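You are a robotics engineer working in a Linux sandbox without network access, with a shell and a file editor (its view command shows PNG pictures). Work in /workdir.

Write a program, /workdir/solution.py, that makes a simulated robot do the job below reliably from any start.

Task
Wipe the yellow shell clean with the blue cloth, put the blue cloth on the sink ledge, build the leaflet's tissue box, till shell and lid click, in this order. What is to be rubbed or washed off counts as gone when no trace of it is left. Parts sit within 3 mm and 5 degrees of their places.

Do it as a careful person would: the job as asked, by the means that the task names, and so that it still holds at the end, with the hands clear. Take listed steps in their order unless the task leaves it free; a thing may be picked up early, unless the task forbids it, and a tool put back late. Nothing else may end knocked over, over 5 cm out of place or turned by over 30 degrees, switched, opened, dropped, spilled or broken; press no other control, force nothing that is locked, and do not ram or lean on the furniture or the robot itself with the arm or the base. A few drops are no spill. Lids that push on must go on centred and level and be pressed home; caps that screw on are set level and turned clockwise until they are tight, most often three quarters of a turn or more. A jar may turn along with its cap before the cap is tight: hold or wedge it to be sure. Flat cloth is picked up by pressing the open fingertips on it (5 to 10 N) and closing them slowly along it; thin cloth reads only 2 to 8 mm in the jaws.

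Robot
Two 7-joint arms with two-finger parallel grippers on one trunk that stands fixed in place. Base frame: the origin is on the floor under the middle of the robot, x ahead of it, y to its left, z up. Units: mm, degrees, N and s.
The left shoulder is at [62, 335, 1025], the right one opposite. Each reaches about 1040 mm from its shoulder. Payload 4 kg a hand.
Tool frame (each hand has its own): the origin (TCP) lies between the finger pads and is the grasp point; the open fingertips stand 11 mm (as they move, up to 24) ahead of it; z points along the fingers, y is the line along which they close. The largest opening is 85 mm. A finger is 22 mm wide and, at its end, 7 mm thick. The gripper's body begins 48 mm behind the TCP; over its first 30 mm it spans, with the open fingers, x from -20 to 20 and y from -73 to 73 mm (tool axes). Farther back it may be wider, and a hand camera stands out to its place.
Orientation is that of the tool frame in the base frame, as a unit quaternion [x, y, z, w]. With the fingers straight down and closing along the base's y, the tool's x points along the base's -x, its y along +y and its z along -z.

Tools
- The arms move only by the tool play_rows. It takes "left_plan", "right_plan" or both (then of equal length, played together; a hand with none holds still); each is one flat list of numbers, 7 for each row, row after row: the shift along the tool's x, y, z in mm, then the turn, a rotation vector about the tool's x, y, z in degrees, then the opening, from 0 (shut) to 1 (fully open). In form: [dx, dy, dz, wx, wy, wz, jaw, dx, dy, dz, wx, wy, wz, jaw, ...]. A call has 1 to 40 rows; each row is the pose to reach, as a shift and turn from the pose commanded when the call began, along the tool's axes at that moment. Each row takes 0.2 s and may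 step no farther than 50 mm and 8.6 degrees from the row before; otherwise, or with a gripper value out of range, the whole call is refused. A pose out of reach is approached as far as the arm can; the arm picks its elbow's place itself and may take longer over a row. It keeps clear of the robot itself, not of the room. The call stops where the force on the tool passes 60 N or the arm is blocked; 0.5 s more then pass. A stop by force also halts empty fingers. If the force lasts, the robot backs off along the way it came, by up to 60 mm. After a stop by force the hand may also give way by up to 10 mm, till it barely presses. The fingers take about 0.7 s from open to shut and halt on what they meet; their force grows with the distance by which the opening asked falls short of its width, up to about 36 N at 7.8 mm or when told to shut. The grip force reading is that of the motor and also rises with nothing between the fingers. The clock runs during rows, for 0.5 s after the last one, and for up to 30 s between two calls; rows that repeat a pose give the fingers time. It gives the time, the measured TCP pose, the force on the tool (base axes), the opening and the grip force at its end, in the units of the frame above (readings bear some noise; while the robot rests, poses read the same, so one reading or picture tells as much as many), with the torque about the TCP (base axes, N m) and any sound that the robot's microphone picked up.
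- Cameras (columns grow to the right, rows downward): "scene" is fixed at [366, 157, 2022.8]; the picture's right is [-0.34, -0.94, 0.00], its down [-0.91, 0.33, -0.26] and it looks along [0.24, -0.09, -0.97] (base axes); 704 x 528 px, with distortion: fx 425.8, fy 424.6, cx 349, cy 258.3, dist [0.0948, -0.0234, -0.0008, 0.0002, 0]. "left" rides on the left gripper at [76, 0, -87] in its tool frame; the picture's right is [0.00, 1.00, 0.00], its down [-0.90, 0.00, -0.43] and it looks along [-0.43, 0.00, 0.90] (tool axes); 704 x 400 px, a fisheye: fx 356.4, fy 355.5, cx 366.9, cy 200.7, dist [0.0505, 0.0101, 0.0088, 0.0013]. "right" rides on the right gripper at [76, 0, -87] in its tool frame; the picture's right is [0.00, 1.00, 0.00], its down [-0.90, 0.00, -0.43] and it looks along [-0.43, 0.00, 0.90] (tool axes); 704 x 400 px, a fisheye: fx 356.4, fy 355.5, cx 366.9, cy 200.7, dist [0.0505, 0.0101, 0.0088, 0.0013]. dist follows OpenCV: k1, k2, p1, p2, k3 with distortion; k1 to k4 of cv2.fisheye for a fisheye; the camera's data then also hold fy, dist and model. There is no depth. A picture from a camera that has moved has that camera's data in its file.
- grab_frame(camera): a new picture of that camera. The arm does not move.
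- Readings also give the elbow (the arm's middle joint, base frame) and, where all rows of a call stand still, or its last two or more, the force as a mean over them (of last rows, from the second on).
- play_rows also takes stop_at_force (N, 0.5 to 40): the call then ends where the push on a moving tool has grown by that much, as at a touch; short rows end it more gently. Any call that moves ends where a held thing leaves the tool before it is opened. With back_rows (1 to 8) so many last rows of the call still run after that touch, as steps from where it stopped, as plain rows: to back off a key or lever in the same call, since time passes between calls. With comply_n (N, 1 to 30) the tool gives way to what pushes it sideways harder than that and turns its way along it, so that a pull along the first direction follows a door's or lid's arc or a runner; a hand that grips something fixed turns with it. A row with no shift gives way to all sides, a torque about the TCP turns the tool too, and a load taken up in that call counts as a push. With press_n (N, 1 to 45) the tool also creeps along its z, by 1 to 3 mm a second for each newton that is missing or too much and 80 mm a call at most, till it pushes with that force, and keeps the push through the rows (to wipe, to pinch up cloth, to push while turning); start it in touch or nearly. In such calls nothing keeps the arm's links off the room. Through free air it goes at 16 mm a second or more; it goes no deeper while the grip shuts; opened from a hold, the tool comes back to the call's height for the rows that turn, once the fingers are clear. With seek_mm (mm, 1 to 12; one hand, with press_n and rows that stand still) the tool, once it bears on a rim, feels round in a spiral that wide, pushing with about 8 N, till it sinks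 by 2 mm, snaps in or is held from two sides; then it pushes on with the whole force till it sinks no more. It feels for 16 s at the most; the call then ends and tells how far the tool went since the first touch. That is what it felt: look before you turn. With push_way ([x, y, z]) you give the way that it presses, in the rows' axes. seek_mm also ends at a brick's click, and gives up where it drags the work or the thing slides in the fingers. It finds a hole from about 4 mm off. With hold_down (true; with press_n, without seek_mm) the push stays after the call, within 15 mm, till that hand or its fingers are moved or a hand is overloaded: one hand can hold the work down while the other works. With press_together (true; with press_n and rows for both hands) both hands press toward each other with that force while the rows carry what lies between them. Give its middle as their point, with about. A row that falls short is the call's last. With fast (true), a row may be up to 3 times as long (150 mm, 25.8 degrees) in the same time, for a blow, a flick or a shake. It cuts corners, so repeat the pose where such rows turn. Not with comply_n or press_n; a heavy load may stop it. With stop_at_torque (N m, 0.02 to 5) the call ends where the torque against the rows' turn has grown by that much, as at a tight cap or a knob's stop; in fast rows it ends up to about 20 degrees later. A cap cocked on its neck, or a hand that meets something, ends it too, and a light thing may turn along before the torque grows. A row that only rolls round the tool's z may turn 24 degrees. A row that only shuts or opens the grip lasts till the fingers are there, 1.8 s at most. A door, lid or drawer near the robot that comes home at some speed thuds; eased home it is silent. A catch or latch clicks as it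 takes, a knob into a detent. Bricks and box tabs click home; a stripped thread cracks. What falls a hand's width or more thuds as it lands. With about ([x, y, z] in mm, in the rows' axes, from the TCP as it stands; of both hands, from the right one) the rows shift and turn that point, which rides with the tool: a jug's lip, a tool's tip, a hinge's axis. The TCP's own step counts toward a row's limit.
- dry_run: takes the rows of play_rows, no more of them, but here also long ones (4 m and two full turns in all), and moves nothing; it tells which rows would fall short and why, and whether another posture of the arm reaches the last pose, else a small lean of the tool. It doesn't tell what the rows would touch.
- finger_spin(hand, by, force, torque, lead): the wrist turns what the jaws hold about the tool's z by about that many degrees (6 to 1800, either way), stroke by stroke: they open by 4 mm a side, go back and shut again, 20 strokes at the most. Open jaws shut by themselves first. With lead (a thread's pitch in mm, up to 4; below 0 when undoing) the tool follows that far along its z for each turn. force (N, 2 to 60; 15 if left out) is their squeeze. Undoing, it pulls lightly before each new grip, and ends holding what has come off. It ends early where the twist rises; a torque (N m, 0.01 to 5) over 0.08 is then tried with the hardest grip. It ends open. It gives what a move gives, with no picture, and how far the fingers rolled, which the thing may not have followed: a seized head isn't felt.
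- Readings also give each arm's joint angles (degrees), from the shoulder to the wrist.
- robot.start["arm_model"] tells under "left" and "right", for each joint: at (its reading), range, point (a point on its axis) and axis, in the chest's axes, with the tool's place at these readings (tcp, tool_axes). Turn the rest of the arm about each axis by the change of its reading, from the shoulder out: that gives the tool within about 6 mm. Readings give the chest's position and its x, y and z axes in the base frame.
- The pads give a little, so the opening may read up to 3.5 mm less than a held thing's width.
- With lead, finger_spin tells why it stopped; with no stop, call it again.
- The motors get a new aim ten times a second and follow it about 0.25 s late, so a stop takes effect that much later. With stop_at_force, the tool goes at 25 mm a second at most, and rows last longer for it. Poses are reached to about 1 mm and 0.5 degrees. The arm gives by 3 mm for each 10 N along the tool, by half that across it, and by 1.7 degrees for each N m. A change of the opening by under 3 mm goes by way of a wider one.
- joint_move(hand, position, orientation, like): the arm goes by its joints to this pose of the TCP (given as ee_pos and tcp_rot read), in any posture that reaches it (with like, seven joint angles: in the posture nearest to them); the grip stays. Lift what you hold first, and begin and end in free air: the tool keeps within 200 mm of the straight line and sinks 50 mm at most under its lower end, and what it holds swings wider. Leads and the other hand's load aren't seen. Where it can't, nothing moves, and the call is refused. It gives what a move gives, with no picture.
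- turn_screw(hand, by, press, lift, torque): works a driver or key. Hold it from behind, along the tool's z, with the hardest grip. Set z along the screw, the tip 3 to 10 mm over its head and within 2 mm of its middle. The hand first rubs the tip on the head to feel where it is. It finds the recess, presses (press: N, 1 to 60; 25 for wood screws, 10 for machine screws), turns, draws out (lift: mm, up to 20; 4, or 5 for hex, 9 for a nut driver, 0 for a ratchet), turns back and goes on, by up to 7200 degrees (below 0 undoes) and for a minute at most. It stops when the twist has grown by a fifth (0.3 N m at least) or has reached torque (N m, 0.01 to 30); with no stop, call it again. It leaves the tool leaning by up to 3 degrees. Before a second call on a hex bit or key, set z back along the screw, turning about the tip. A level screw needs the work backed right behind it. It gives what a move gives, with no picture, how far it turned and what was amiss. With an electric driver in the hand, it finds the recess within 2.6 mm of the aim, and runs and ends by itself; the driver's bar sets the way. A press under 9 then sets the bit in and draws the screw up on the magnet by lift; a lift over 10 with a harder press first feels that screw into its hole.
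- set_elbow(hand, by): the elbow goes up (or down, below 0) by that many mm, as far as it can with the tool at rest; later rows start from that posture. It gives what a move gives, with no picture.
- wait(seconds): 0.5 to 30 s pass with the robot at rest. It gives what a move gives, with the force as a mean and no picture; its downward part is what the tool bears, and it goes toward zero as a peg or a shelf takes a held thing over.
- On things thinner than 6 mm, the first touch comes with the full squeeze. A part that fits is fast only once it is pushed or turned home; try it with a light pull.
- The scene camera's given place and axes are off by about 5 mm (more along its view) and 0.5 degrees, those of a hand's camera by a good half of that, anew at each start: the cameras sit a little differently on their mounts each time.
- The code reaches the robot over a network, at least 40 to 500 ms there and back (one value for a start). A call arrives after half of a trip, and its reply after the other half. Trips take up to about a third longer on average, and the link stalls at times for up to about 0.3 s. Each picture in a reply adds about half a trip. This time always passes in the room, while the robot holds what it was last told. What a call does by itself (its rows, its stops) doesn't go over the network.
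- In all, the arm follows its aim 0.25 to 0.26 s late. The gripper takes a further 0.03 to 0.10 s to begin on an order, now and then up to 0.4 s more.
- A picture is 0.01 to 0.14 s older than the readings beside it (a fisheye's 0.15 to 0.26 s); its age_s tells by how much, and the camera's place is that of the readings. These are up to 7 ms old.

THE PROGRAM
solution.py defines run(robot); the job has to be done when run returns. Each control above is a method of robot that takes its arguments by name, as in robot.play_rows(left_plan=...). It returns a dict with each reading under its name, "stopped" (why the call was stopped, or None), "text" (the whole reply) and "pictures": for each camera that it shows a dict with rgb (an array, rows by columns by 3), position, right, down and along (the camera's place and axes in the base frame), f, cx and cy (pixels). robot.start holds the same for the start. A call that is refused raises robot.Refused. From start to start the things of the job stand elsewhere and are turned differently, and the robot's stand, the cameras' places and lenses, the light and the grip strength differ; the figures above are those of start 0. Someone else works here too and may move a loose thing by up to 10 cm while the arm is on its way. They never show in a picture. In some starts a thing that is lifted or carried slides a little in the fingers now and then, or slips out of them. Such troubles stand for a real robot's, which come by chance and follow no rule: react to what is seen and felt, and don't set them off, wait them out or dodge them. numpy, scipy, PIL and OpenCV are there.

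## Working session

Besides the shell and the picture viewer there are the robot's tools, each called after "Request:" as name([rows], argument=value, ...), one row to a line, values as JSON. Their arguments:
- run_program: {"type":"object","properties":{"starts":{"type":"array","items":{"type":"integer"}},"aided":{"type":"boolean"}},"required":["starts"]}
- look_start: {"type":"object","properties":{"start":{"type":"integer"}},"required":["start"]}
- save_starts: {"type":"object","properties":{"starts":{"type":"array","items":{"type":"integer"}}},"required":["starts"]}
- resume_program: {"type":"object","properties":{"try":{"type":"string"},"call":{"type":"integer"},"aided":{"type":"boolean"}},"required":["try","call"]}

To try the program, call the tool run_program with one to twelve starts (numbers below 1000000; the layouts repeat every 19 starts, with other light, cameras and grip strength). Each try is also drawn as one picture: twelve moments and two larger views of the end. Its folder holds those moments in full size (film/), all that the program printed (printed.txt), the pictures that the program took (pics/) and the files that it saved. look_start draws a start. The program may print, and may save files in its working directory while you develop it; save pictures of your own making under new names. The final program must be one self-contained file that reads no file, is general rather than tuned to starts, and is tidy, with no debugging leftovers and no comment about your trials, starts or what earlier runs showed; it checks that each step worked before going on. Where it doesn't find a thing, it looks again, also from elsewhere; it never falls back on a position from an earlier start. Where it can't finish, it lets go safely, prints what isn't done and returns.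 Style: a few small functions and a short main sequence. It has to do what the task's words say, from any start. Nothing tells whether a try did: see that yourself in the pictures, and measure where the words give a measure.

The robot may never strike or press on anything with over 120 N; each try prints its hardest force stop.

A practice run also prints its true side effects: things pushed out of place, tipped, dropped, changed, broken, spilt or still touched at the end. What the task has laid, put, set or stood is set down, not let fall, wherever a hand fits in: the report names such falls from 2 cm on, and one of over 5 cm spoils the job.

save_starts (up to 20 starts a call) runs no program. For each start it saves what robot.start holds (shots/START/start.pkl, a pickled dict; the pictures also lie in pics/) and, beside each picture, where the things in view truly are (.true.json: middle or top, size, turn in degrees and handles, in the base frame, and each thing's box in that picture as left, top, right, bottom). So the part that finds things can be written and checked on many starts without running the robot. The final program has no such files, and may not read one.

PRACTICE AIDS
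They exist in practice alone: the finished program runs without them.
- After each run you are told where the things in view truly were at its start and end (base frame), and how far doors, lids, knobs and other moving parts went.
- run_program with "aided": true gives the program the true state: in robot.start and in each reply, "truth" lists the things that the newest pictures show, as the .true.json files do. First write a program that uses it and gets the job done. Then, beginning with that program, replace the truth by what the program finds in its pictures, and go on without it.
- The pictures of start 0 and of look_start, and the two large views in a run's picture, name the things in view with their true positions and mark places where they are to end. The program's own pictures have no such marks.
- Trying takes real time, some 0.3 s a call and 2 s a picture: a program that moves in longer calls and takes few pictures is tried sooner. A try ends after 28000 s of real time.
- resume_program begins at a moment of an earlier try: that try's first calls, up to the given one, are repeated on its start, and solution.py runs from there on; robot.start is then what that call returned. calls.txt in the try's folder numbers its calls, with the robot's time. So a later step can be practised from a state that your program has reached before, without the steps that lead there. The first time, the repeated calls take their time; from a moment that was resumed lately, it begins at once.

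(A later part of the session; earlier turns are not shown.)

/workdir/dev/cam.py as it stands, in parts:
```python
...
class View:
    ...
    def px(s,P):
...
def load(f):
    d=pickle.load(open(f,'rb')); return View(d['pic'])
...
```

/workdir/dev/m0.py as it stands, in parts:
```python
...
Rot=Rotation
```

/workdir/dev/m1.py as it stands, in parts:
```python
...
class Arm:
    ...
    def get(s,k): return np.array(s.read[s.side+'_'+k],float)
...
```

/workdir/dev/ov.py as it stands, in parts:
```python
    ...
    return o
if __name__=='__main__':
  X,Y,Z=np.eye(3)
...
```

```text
base_close t 201.9 [718.1  81.8 957.4] [-3.2 -3.4 42.9] F [ 0.1 -0.6 -0.2] w 85.3 J [ 21.  60.   2.  23.  -2.  92. -63.] tw 64
base_low t 204.7 [703.7  62.9 900.3] [-0.1 -0.2 43.3] F [0.5 0.2 0.6] w 85.3 J [ 23.  65.   2.  24.  -2.  91. -65.] tw 66
shell_close t 211.2 [ 537.9   42.1 1018.7] [ -0.1  -0.1 -92.1] F [0.5 0.5 0.2] w 85.3 J [ 20.  38. -22.  61.  13.  84.  52.] tw -61
shell_low t 213.8 [539.7  67.  961.5] [ -0.1  -0.3 -92.1] F [ 0.2 -0.8 -1. ] w 85.3 J [ 17.  38. -22.  71.  14.  73.  54.] tw -63
shell_held t 221.6 [ 538.8   64.7 1003.8] [  0.4   0.1 -91.9] F [ 0.1  0.1 -0.8] w 71.9 J [ 18.  36. -22.  66.  13.  80.  54.] tw -63
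cloth t 234.6 [ 544.4 -402.3 1025.9] [  0.  -14.9  -0.1] F [-0.2 -0.2  0.7] w 84.6 J [-40.  21. -41.  93.  15.  57.  -4.] tw 10

start 15: the program ran to its end; ended at 241 s after 146 calls; force stops 0; side effects: none; picture: runs/010_start15/film.png
truly, at the start (base frame, mm): blue cloth middle [394.0, -503.0, 856.0], its own corners [[345.0, -390.0, 851.0], [347.0, -408.0, 860.0], [361.0, -393.0, 857.0], [359.0, -398.0, 855.0]], 27% lying open; yellow shell middle [667.0, -236.0, 889.0], turned 72.0 degrees; sink ledge top [387.0, -535.0, 850.0], turned -90.0 degrees; green box base middle [486.0, -109.0, 859.0], turned 114.0 degrees; slim tissue pack middle [510.0, 130.0, 876.0], turned 77.0 degrees; steel press frame middle [410.0, 390.0, 880.0], turned -90.0 degrees; green divider middle [465.0, 263.0, 894.0], turned -90.0 degrees; toothpick pot middle [496.0, -298.0, 897.0], turned -155.0 degrees; quilted lid middle [508.0, 390.0, 879.0], turned -90.0 degrees; pine parts board middle [510.0, 355.0, 861.0], turned -90.0 degrees; tissue box leaflet middle [874.0, 114.0, 983.0], turned -96.0 degrees
truly, at the end (base frame, mm): blue cloth middle [394.0, -503.0, 856.0], its own corners [[345.0, -390.0, 851.0], [347.0, -408.0, 860.0], [361.0, -393.0, 857.0], [359.0, -398.0, 855.0]], 27% lying open; yellow shell middle [667.0, -235.0, 889.0], turned 72.0 degrees; sink ledge top [387.0, -535.0, 850.0], turned -90.0 degrees; green box base middle [486.0, -109.0, 859.0], turned 114.0 degrees; slim tissue pack middle [592.0, 73.0, 876.0], turned 75.0 degrees; steel press frame middle [412.0, 393.0, 880.0], turned -90.0 degrees; green divider middle [467.0, 263.0, 894.0], turned -90.0 degrees; toothpick pot middle [496.0, -297.0, 897.0], turned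 -155.0 degrees; quilted lid middle [507.0, 392.0, 879.0], turned -90.0 degrees; pine parts board middle [510.0, 355.0, 861.0], turned -90.0 degrees; sink plug middle [660.0, 530.0, 873.0], turned -90.0 degrees; sponge middle [705.0, 395.0, 866.0]
0.4  263.5 1018.4] [-0.2  0.2 -0.1] F [0.2 0.2 0.4] w 85.1 J [ -3.  20. -16.  88.   5.  73. -13.] tw 8
divider_low t 137.7 [465.8 263.  962.4] [0.2 0.  0.3] F [ 0.4 -0.9 -0.1] w 85.1 J [ -2.  20. -15. 100.   6.  62. -16.] tw 10
divider_held t 145.6 [ 465.7  263.8 1029. ] [-0.2  0.1 -0.1] F [ 0.4  0.8 -0.7] w 2.8 J [ -3.  16. -15.  91.   4.  73. -13.] tw 9
lid_close t 158.7 [508.7 416.3 975.7] [ 0.3 -0.3 90. ] F [-0.5  0.2 -0.2] w 85.3 J [ -6.  24.   6.  90.  -2.  66. -77.] tw 79
lid_low t 161.7 [509.3 390.7 917.8] [-0.3  0.3 90.1] F [-0.5 -1.  -0.5] w 85.3 J [ -5.  27.   4.  96.  -2.  57. -80.] tw 82
lid_held t 169.6 [509.1 390.1 994.4] [-0.1  0.1 89.6] F [ 0.4 -0.2 -1.8] w 72.2 J [ -4.  22.   5.  88.  -2.  70. -80.] tw 82
      > stopped in row 7 (left hand): the force on the tool changed by as much as was asked; the commanded pose now lies on the row's line, as far along as th
pot_close t 184.1 [ 518.7 -287.3 1034. ] [-0.1  0.2 25. ] F [-0.1  0.6 -0.1] w 85.6 J [ -2.  22. -11.  81.   5.  77.  16.] tw 20
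pot_low t 187.2 [ 497.7 -297.2  977. ] [-0.2 -0.2 25.1] F [ 0.5  0.7 -0.1] w 85.6 J [ -4.  22. -11.  93.   5.  65.  16.] tw 21
pot_held t 195.5 [ 495.8 -297.9 1036. ] [-0.1 -0.2 25. ] F [ 0.6 -0.2 -0.7] w 34.2 J [ -4.  19. -11.  86.   4.  75.  17.] tw 21
      > stopped in row 6 (right hand): the force on the tool changed by as much as was asked; the commanded pose now lies on the row's line, as far along as t
base_close t 207.5 [473.8 -86.9 958.6] [  0.    0.3 114.1] F [-0.3  0.4 -0.2] w 85.0 J [ 10.  31. -32.  86.  17.  68.  69.] tw 84
base_low t 210.5 [ 485.6 -108.6  900.1] [  0.   -0.1 114. ] F [-0.4  0.1 -0.9] w 85.0 J [  8.  35. -30.  92.  20.  58.  70.] tw 87
shell_close t 215.3 [ 675.2 -213.9 1017.3] [ 0.   0.  72.2] F [-0.7  0.8  0.6] w 85.0 J [  5.  49. -18.  38.  14.  94.  56.] tw 61
shell_low t 218.4 [ 667.7 -234.3  960.4] [ 0.   0.1 71.7] F [ 0.3 -0.6  0.3] w 85.0 J [  2.  48. -19.  51.  14.  83.  56.] tw 63
shell_held t 227.2 [ 665.8 -234.9 1005.6] [-0.1 -0.1 72. ] F [ 0.5 -0.1 -0.2] w 71.9 J [  2.  46. -18.  46.  13.  90.  57.] tw 63
      > stopped in row 7 (right hand): the force on the tool changed by as much as was asked; the commanded pose now lies on the row's line, as far along as t
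SHORT 5 t 237.7 [ 377.1 -399.  1096.6] [ 0.  -0.3 -0.5] F [-0.2 -0.1  1. ] w 85.2 J [-16.   2.  -3.  96.   0.  82.  12.] tw 12
cloth t 240.8 [ 394.7 -505.1 1028.9] [ -0.1 -14.9   0.2] F [ 0.3 -0.5  0.2] w 85.2 J [-28.   2.   8. 110. -11.  56.  40.] tw 35

start 16: the program ran to its end; ended at 311 s after 159 calls; force stops 0; side effects: none; picture: runs/010_start16/film.png
truly, at the start (base frame, mm): blue cloth middle [444.0, -353.0, 856.0], its own corners [[395.0, -240.0, 851.0], [397.0, -258.0, 860.0], [411.0, -243.0, 857.0], [409.0, -248.0, 855.0]], 27% lying open; yellow shell middle [566.0, -107.0, 889.0], turned 85.0 degrees; sink ledge top [437.0, -385.0, 850.0], turned -90.0 degrees; green box base middle [617.0, 170.0, 859.0], turned 142.0 degrees; slim tissue pack middle [646.0, 536.0, 884.0], turned -85.0 degrees; steel press frame middle [447.0, 518.0, 880.0], turned -85.0 degrees; green divider middle [513.0, 397.0, 894.0], turned -85.0 degrees; toothpick pot middle [435.0, 104.0, 897.0], turned -118.0 degrees; quilted lid middle [544.0, 527.0, 879.0], turned -85.0 degrees; pine parts board middle [549.0, 492.0, 861.0], turned -85.0 degrees
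truly, at the end (base frame, mm): blue cloth middle [444.0, -353.0, 856.0], its own corners [[395.0, -240.0, 851.0], [397.0, -258.0, 860.0], [411.0, -243.0, 857.0], [409.0, -248.0, 855.0]], 27% lying open; yellow shell middle [566.0, -106.0, 889.0], turned 85.0 degrees; sink ledge top [437.0, -385.0, 850.0], turned -90.0 degrees; green box base middle [617.0, 170.0, 859.0], turned 142.0 degrees; slim tissue pack middle [646.0, 536.0, 884.0], turned -85.0 degrees; steel press frame middle [447.0, 519.0, 880.0], turned -85.0 degrees; green divider middle [511.0, 395.0, 894.0], turned -85.0 degrees; toothpick pot middle [435.0, 106.0, 897.0], turned -126.0 degrees; quilted lid middle [544.0, 527.0, 879.0], turned -85.0 degrees; pine parts board middle [549.0, 492.0, 861.0], turned -85.0 degrees; sink strainer middle [708.0, -500.0, 697.0], turned -80.0 degrees
truly, parts that move: soap pump slides from 0 (shut) to 14 (open) mm: -0 at the start, -0 to -0 on the way, -0 at the end
 85.3 J [-22.  26. -22.  79.  10.  76.  -5.] tw -3
divider_low t 179.7 [513.4 397.  961.1] [-0.1  0.1  4.8] F [-0.6 -0.4  0.4] w 85.3 J [-23.  26. -21.  90.  10.  65.  -6.] tw -4
divider_held t 189.4 [ 512.5  396.8 1028.8] [ 0.  -0.2  4.8] F [-0.1 -0.5  0.1] w 3.1 J [-24.  23. -23.  83.   9.  76.  -4.] tw -4
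      > stopped in row 4 (left hand): the force on the tool changed by as much as was asked; the commanded pose now lies on the row's line, as far along as th
lid_close t 203.9 [542.4 552.2 976.6] [ 0.1  0.  95.1] F [ 0.2  0.8 -0.3] w 85.1 J [-24.  33.   1.  74.  -1.  73. -70.] tw 70
lid_low t 207.9 [543.9 527.1 917.5] [ 0.1  0.  95.1] F [-0.8 -0.1 -0.4] w 85.1 J [-21.  35.   2.  82.  -1.  63. -72.] tw 73
lid_held t 217.2 [544.2 527.3 992.7] [ 0.1 -0.3 95.1] F [-0.4  0.2 -0.5] w 71.9 J [-21.  31.   2.  74.  -1.  75. -72.] tw 73
      > stopped in row 7 (left hand): the force on the tool changed by as much as was asked; the commanded pose now lies on the row's line, as far along as th
pot_close t 235.1 [ 424.9   80.8 1034.9] [  -0.3    0.3 -117.6] F [ 0.7  0.2 -0.5] w 85.2 J [  1.  28. -53.  84.  22.  80.  63.] tw -83
pot_low t 239.1 [435.1 104.3 976. ] [  -0.    -0.  -118.2] F [ 0.4  0.2 -0.2] w 85.2 J [ -2.  30. -51.  92.  24.  70.  64.] tw -87
pot_held t 249.5 [ 435.   103.4 1035.6] [  -0.    -0.  -118.2] F [ 0.   0.9 -0.4] w 33.6 J [ -3.  27. -54.  85.  22.  79.  67.] tw -87
      > stopped in row 7 (left hand): the force on the tool changed by as much as was asked; the commanded pose now lies on the row's line, as far along as th
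base_close t 264.5 [635.4 152.9 958.2] [ -0.2   0.  -38.1] F [ 0.1 -0.1 -0.3] w 85.2 J [  6.  47. -27.  56.  19.  81.  10.] tw -21
base_low t 268.5 [617.1 170.4 900.7] [  0.2   0.1 -38.1] F [ 0.7 -0.5  0. ] w 85.2 J [  3.  46. -26.  68.  20.  70.   9.] tw -22
shell_close t 279.1 [ 568.1  -82.1 1014.9] [-0.4  0.4 84.9] F [ 0.2  0.1 -0.3] w 85.2 J [  3.  47. -57.  58.  39.  92.  36.] tw 59
shell_low t 283.1 [ 566.4 -106.5  960.5] [ 0.4  0.1 85.1] F [ 0.3  0.  -1. ] w 85.2 J [ -2.  48. -57.  68.  39.  82.  35.] tw 61
shell_held t 293.9 [ 566.1 -105.7 1005. ] [-0.1 -0.1 85.1] F [-0.9 -0.7 -1.4] w 71.9 J [ -1.  46. -59.  63.  38.  88.  36.] tw 61
      > stopped in row 7 (right hand): the force on the tool changed by as much as was asked; the commanded pose now lies on the row's line, as far along as t
cloth t 310.5 [ 444.5 -353.  1026.5] [ -0.3 -14.9   0. ] F [-0.8 -0.4  0. ] w 84.9 J [-49.   5. -48. 109.   4.  53.  -0.] tw 4
```

```bash
cd /workdir; cat > dev/pm.py <<'EOF'
import sys,pickle,cv2,numpy as np,argparse
def tile(ims,cols,out='/workdir/v/a.png'):
    h=max(i.shape[0] for i in ims); w=max(i.shape[1] for i in ims); W=np.zeros((-(-len(ims)//cols)*h,cols*w,3),np.uint8)
    for j,im in enumerate(ims): W[j//cols*h:j//cols*h+im.shape[0],j%cols*w:j%cols*w+im.shape[1]]=im
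    cv2.imwrite(out,W[...,::-1])
if __name__=='__main__':
    a=argparse.ArgumentParser(); a.add_argument('files',nargs='+'); a.add_argument('-o',default='/workdir/v/a.png'); a.add_argument('-c',type=int,default=3); a.add_argument('-s',type=float,default=.7); a.add_argument('-g',type=float,default=1); a.add_argument('--crop',type=int,nargs=4); a=a.parse_args()
    ims=[]
    for f in a.files:
        im=pickle.load(open(f,'rb'))['pic']['rgb'] if f.endswith('pkl') else cv2.imread(f)[...,::-1]
        if a.crop: im=im[a.crop[1]:a.crop[3],a.crop[0]:a.crop[2]]
        im=np.clip(cv2.resize(im,None,fx=a.s,fy=a.s,interpolation=cv2.INTER_CUBIC if a.s>1 else cv2.INTER_AREA)*a.g,0,255).astype(np.uint8)
        cv2.putText(im,f.split('start')[-1][:-4],(4,14),0,.5,(255,255,0),1); ims.append(im)
    tile(ims,a.c,a.o)
EOF
python3 dev/pm.py runs/010_start{0,1,3,6,8,9,12,13,15}/sv_left.pkl runs/010_start{0,6,15}/sv_right.pkl -c 3 -s 0.75
```

```text
(no output)
```

View /workdir/v/a.png

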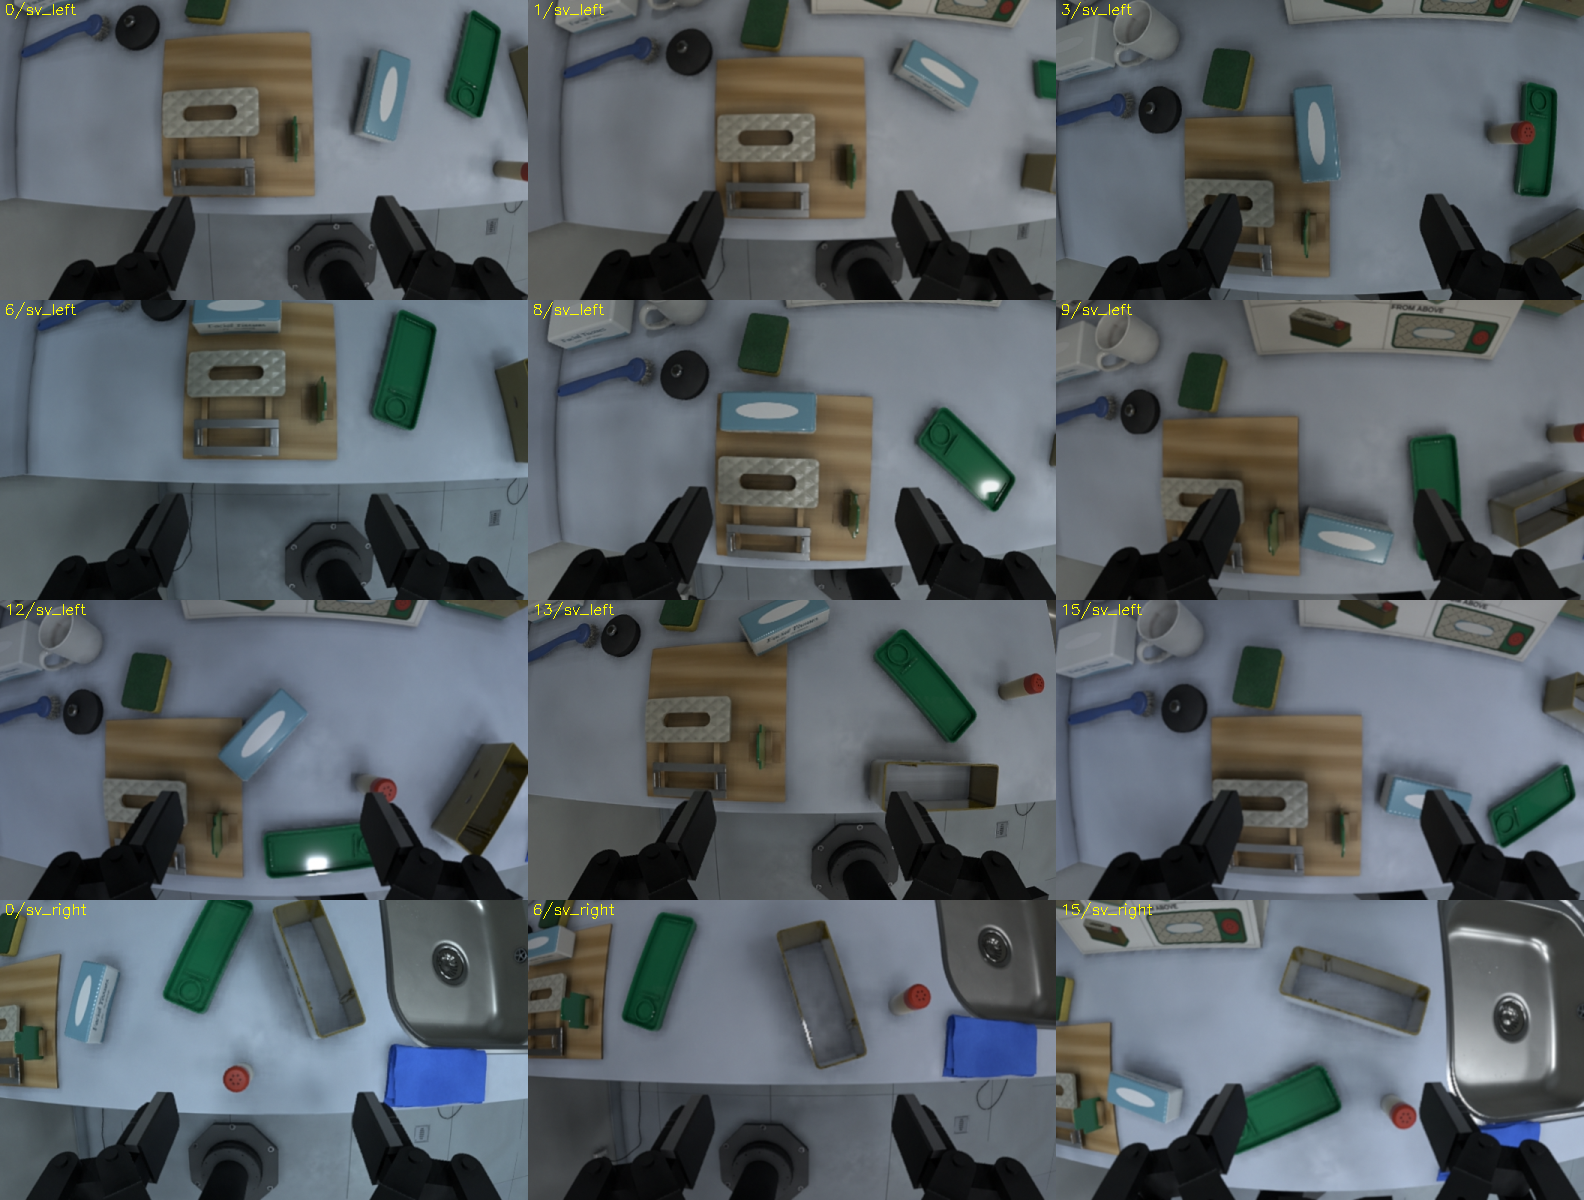

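```bash
cd /workdir; python3 dev/pm.py runs/010_start{0,3,8,12}/frame_{close,low,held}.pkl runs/010_start{0,13}/shell_{close,low,held}.pkl  -c 3 -s 0.65
```

```text
(no output)
```

View /workdir/v/a.png

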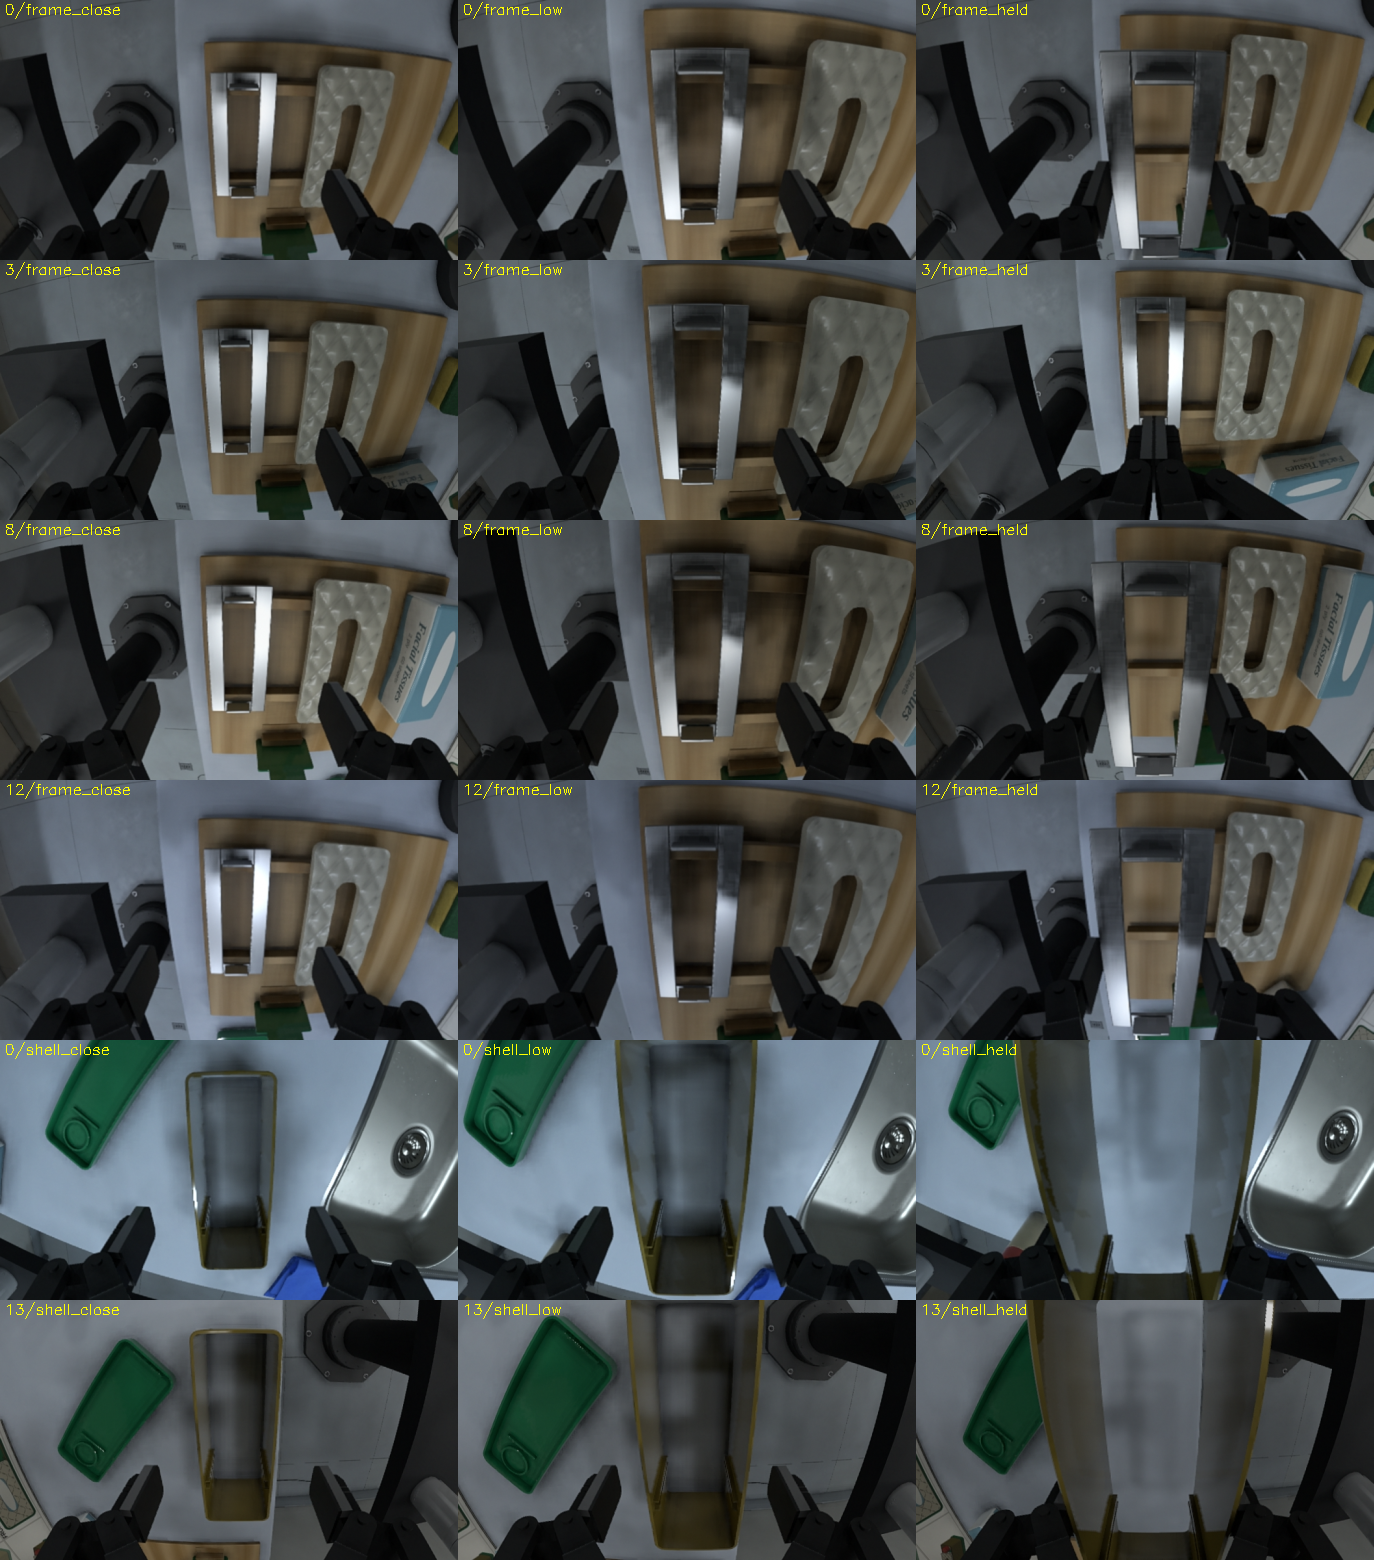

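```bash
cd /workdir; python3 dev/pm.py runs/010_start8/pack_{close,low,held}.pkl runs/010_start12/pack_close.pkl runs/010_start1/divider_{side,face,close,held}.pkl runs/010_start16/pot_{close,low,held}.pkl runs/010_start16/lid_held.pkl runs/010_start{6,8,12}/base_close.pkl runs/010_start12/base_low.pkl runs/010_start1/cal_left{0,1,2,4}.pkl -c 4 -s 0.56
```

```text
(no output)
```

View /workdir/v/a.png

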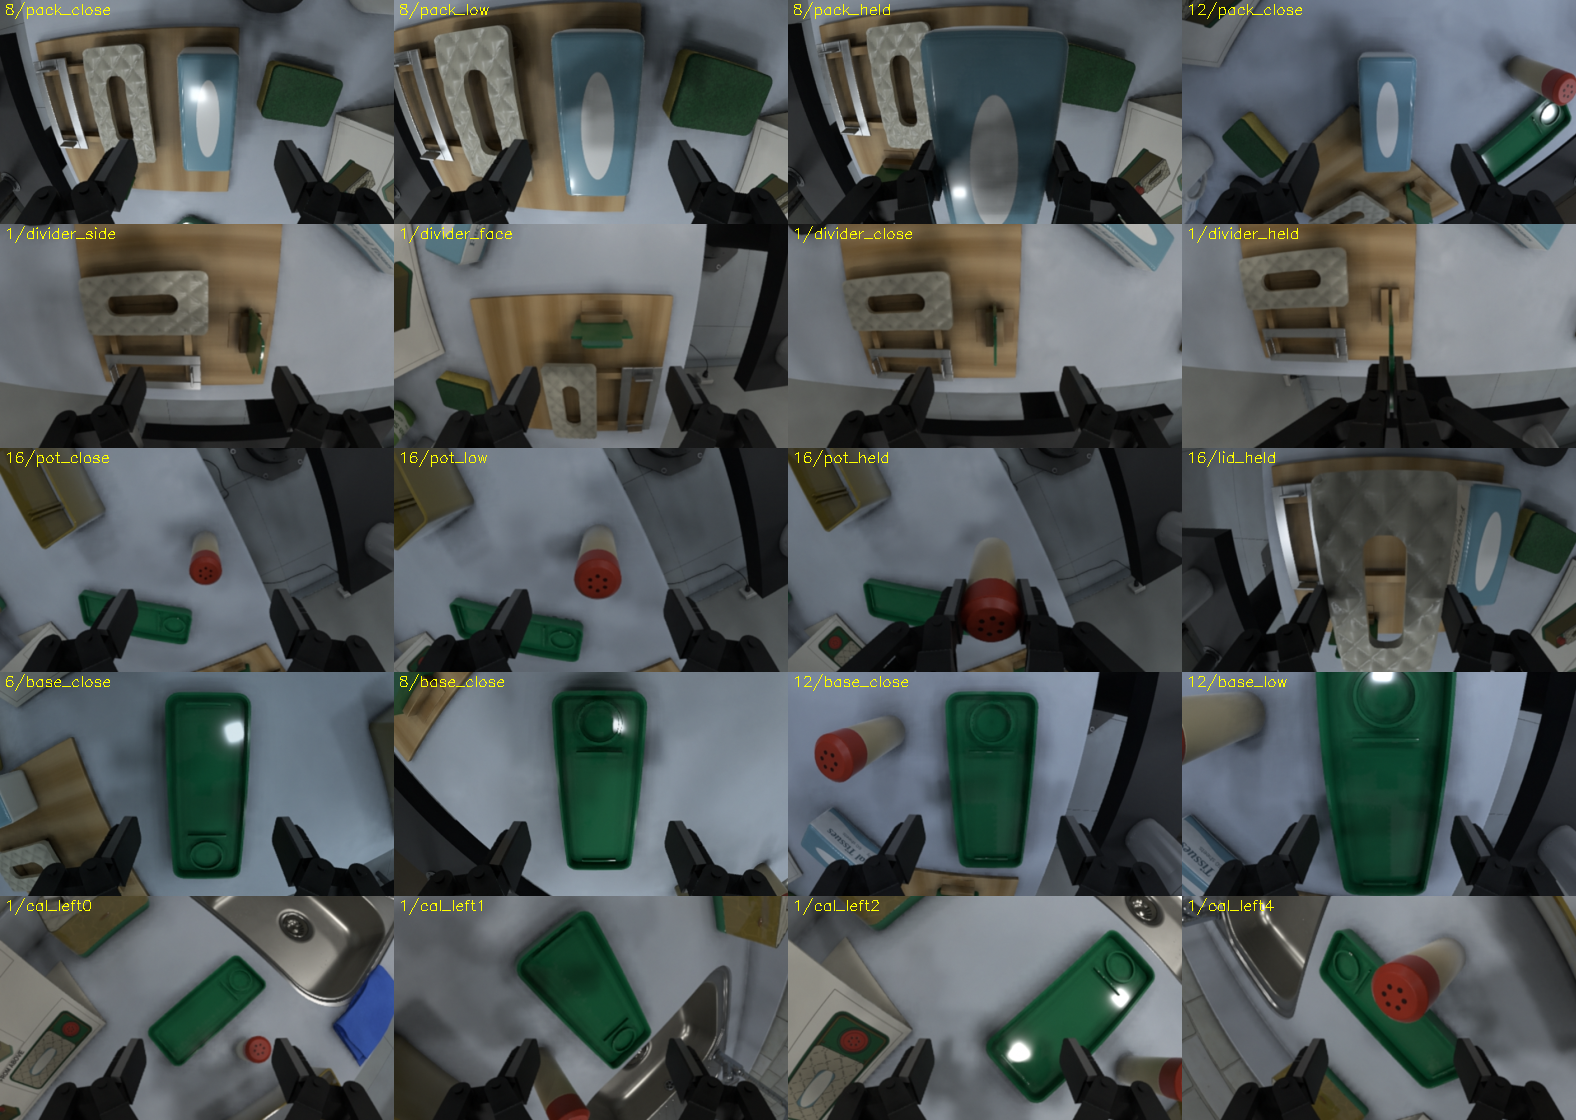

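```bash
cd /workdir/dev; cat > col.py <<'EOF'
from cam import *
import glob
np.set_printoptions(suppress=True,linewidth=200,precision=2)
def rz(a): return Rot.from_euler('z',a,degrees=True).as_matrix()
pts={'green box base':('base',[(x,y,6) for x in range(-80,40,10) for y in (-20,0,20)]),
'slim tissue pack':('pack',[(x,y,52) for x in range(-55,56,10) for y in (-20,20)]),
'quilted lid':('lid',[(x,y,14) for x in range(-65,66,10) for y in (-24,24)]),
'steel press frame':('frame',[(x,y,3) for x in range(-55,56,10) for y in (-21,21)]),
'toothpick pot':('pot',[(12*np.cos(a),12*np.sin(a),94) for a in np.arange(0,6.2,.4)]),
'green divider':('divider',[(0,y,z) for y in (-12,0,12) for z in (35,45,55,63)]),
'pine parts board':('lid',[(x,y,8) for x in (-80,-40,0,40,80) for y in (70,90,110)]),
'blue cloth':('cloth',[(x,y,10) for x in (-30,0,30) for y in (-60,0,60)])}
S=[0,1,3,6,8,9,12,13,15,16]
def chroma(rgb):
    L=np.log(rgb.astype(np.float32)+8); return np.stack([L[...,0]-L[...,1],L[...,2]-L[...,1]],-1)
for s in S:
    out=[]
    for n in ('sv_left','cal_left0','lid_close','pack_close','frame_held','sv_right','cal_right0','cloth','shell_close'):
        d=pickle.load(open(f'../runs/010_start{s}/{n}.pkl','rb')); c=chroma(d['pic']['rgb'][:230]).reshape(-1,2); out.append(np.median(c,0))
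    print(s,np.round(np.array(out).ravel()*100).astype(int))
for name,(tag,P) in pts.items():
    out=[]
    for s in S:
        f={'cloth':'cloth','divider':'divider_face'}.get(tag,tag+'_close')
        d=pickle.load(open(f'../runs/010_start{s}/{f}.pkl','rb')); t={x['name']:x for x in d['truth']}.get(name)
        if not t: continue
        w=np.median(chroma(pickle.load(open(f'../runs/010_start{s}/sv_{d["cam"]}.pkl','rb'))['pic']['rgb'][:230]).reshape(-1,2),0)
        v=View(d['pic']); uv=v.px(np.array(P)@rz(t.get('yaw',0)).T+[*t['centre'][:2],t.get('foot_top_z',[850])[0]]).round().astype(int).clip(0,[703,399])
        out.append(np.median(chroma(v.rgb)[uv[:,1],uv[:,0]],0)-w)
    print(name,np.round(np.array(out).T*100).astype(int).tolist())
EOF
python3 col.py
```

```text
0 [ -7   7  -6  -2  -5   2  -7   7  -4   2 -13  10 -14  11 -12   7 -14  10]
1 [-4  4 -3 -4 -2  0 -2 -4  0 -1 -3  4 -3 -1 -2  3 -3  3]
3 [-8  7 -8  7 -6  2 -8  7 -5  2 -7  7 -8  8 -6  6 -7  4]
6 [-13  10 -13   9 -12   6 -13   8 -11   5  -6   9  -6   1  -5   8  -6   9]
8 [-7  7 -6  6 -5  2 -6  4 -3  2 -8  7 -8  7 -7  6 -8  7]
9 [-4  4 -4  4 -2  0 -4  4 -1  0 -5 -1 -7  6 -6  6 -7  6]
12 [-9 13 -9 12 -7  7 -9 13 -6  7 -5 10 -6  9 -4  9 -6 10]
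13 [-5  5 -5  5 -3  0 -5  5 -2  0 -4  6 -4  6 -3  6 -5  3]
15 [-7 11 -7 11 -5  6 -7 11 -4  6 -8  9 -9 10 -8 11 -9 10]
16 [-7  8 -7  7 -6  4 -7  5 -5  3 -7  2 -8  7 -7  5 -8  7]
green box base [[-85, -92, -74, -90, -90, -66, -91, -89, -102, -92], [-40, -41, -39, -42, -42, -38, -43, -43, -41, -42]]
slim tissue pack [[-22, -20, -22, -25, -19, -24, -25, -24, -26, -20], [4, 3, 3, 4, 3, 4, 4, 4, 6, 3]]
quilted lid [[5, 5, 6, 5, 6, 5, 6, 6, 5, 6], [-13, -13, -13, -13, -13, -13, -13, -14, -11, -13]]
steel press frame [[3, 3, 4, 3, 4, 3, 4, 3, 3, 4], [-4, -4, -4, -4, -5, -4, -5, -4, -4, -4]]
toothpick pot [[61, 92, 83, 99, 74, 57, 84, 87, 68, 101], [-10, -27, -18, -28, -15, -12, -21, -21, -13, -31]]
green divider [[-34, -36, -41, -38, -39, -23, -24, -20, -37, -21], [-46, -35, -38, -45, -45, -50, -53, -55, -42, -53]]
pine parts board [[23, 23, 21, 6, 9, 21, 22, 21, 20, 7], [-40, -40, -39, -13, -13, -36, -36, -37, -36, -13]]
blue cloth [[-34, -34, -34, -34, -35, -36, -34, -34, -35, -34], [57, 58, 58, 57, 57, 64, 56, 57, 58, 62]]
```

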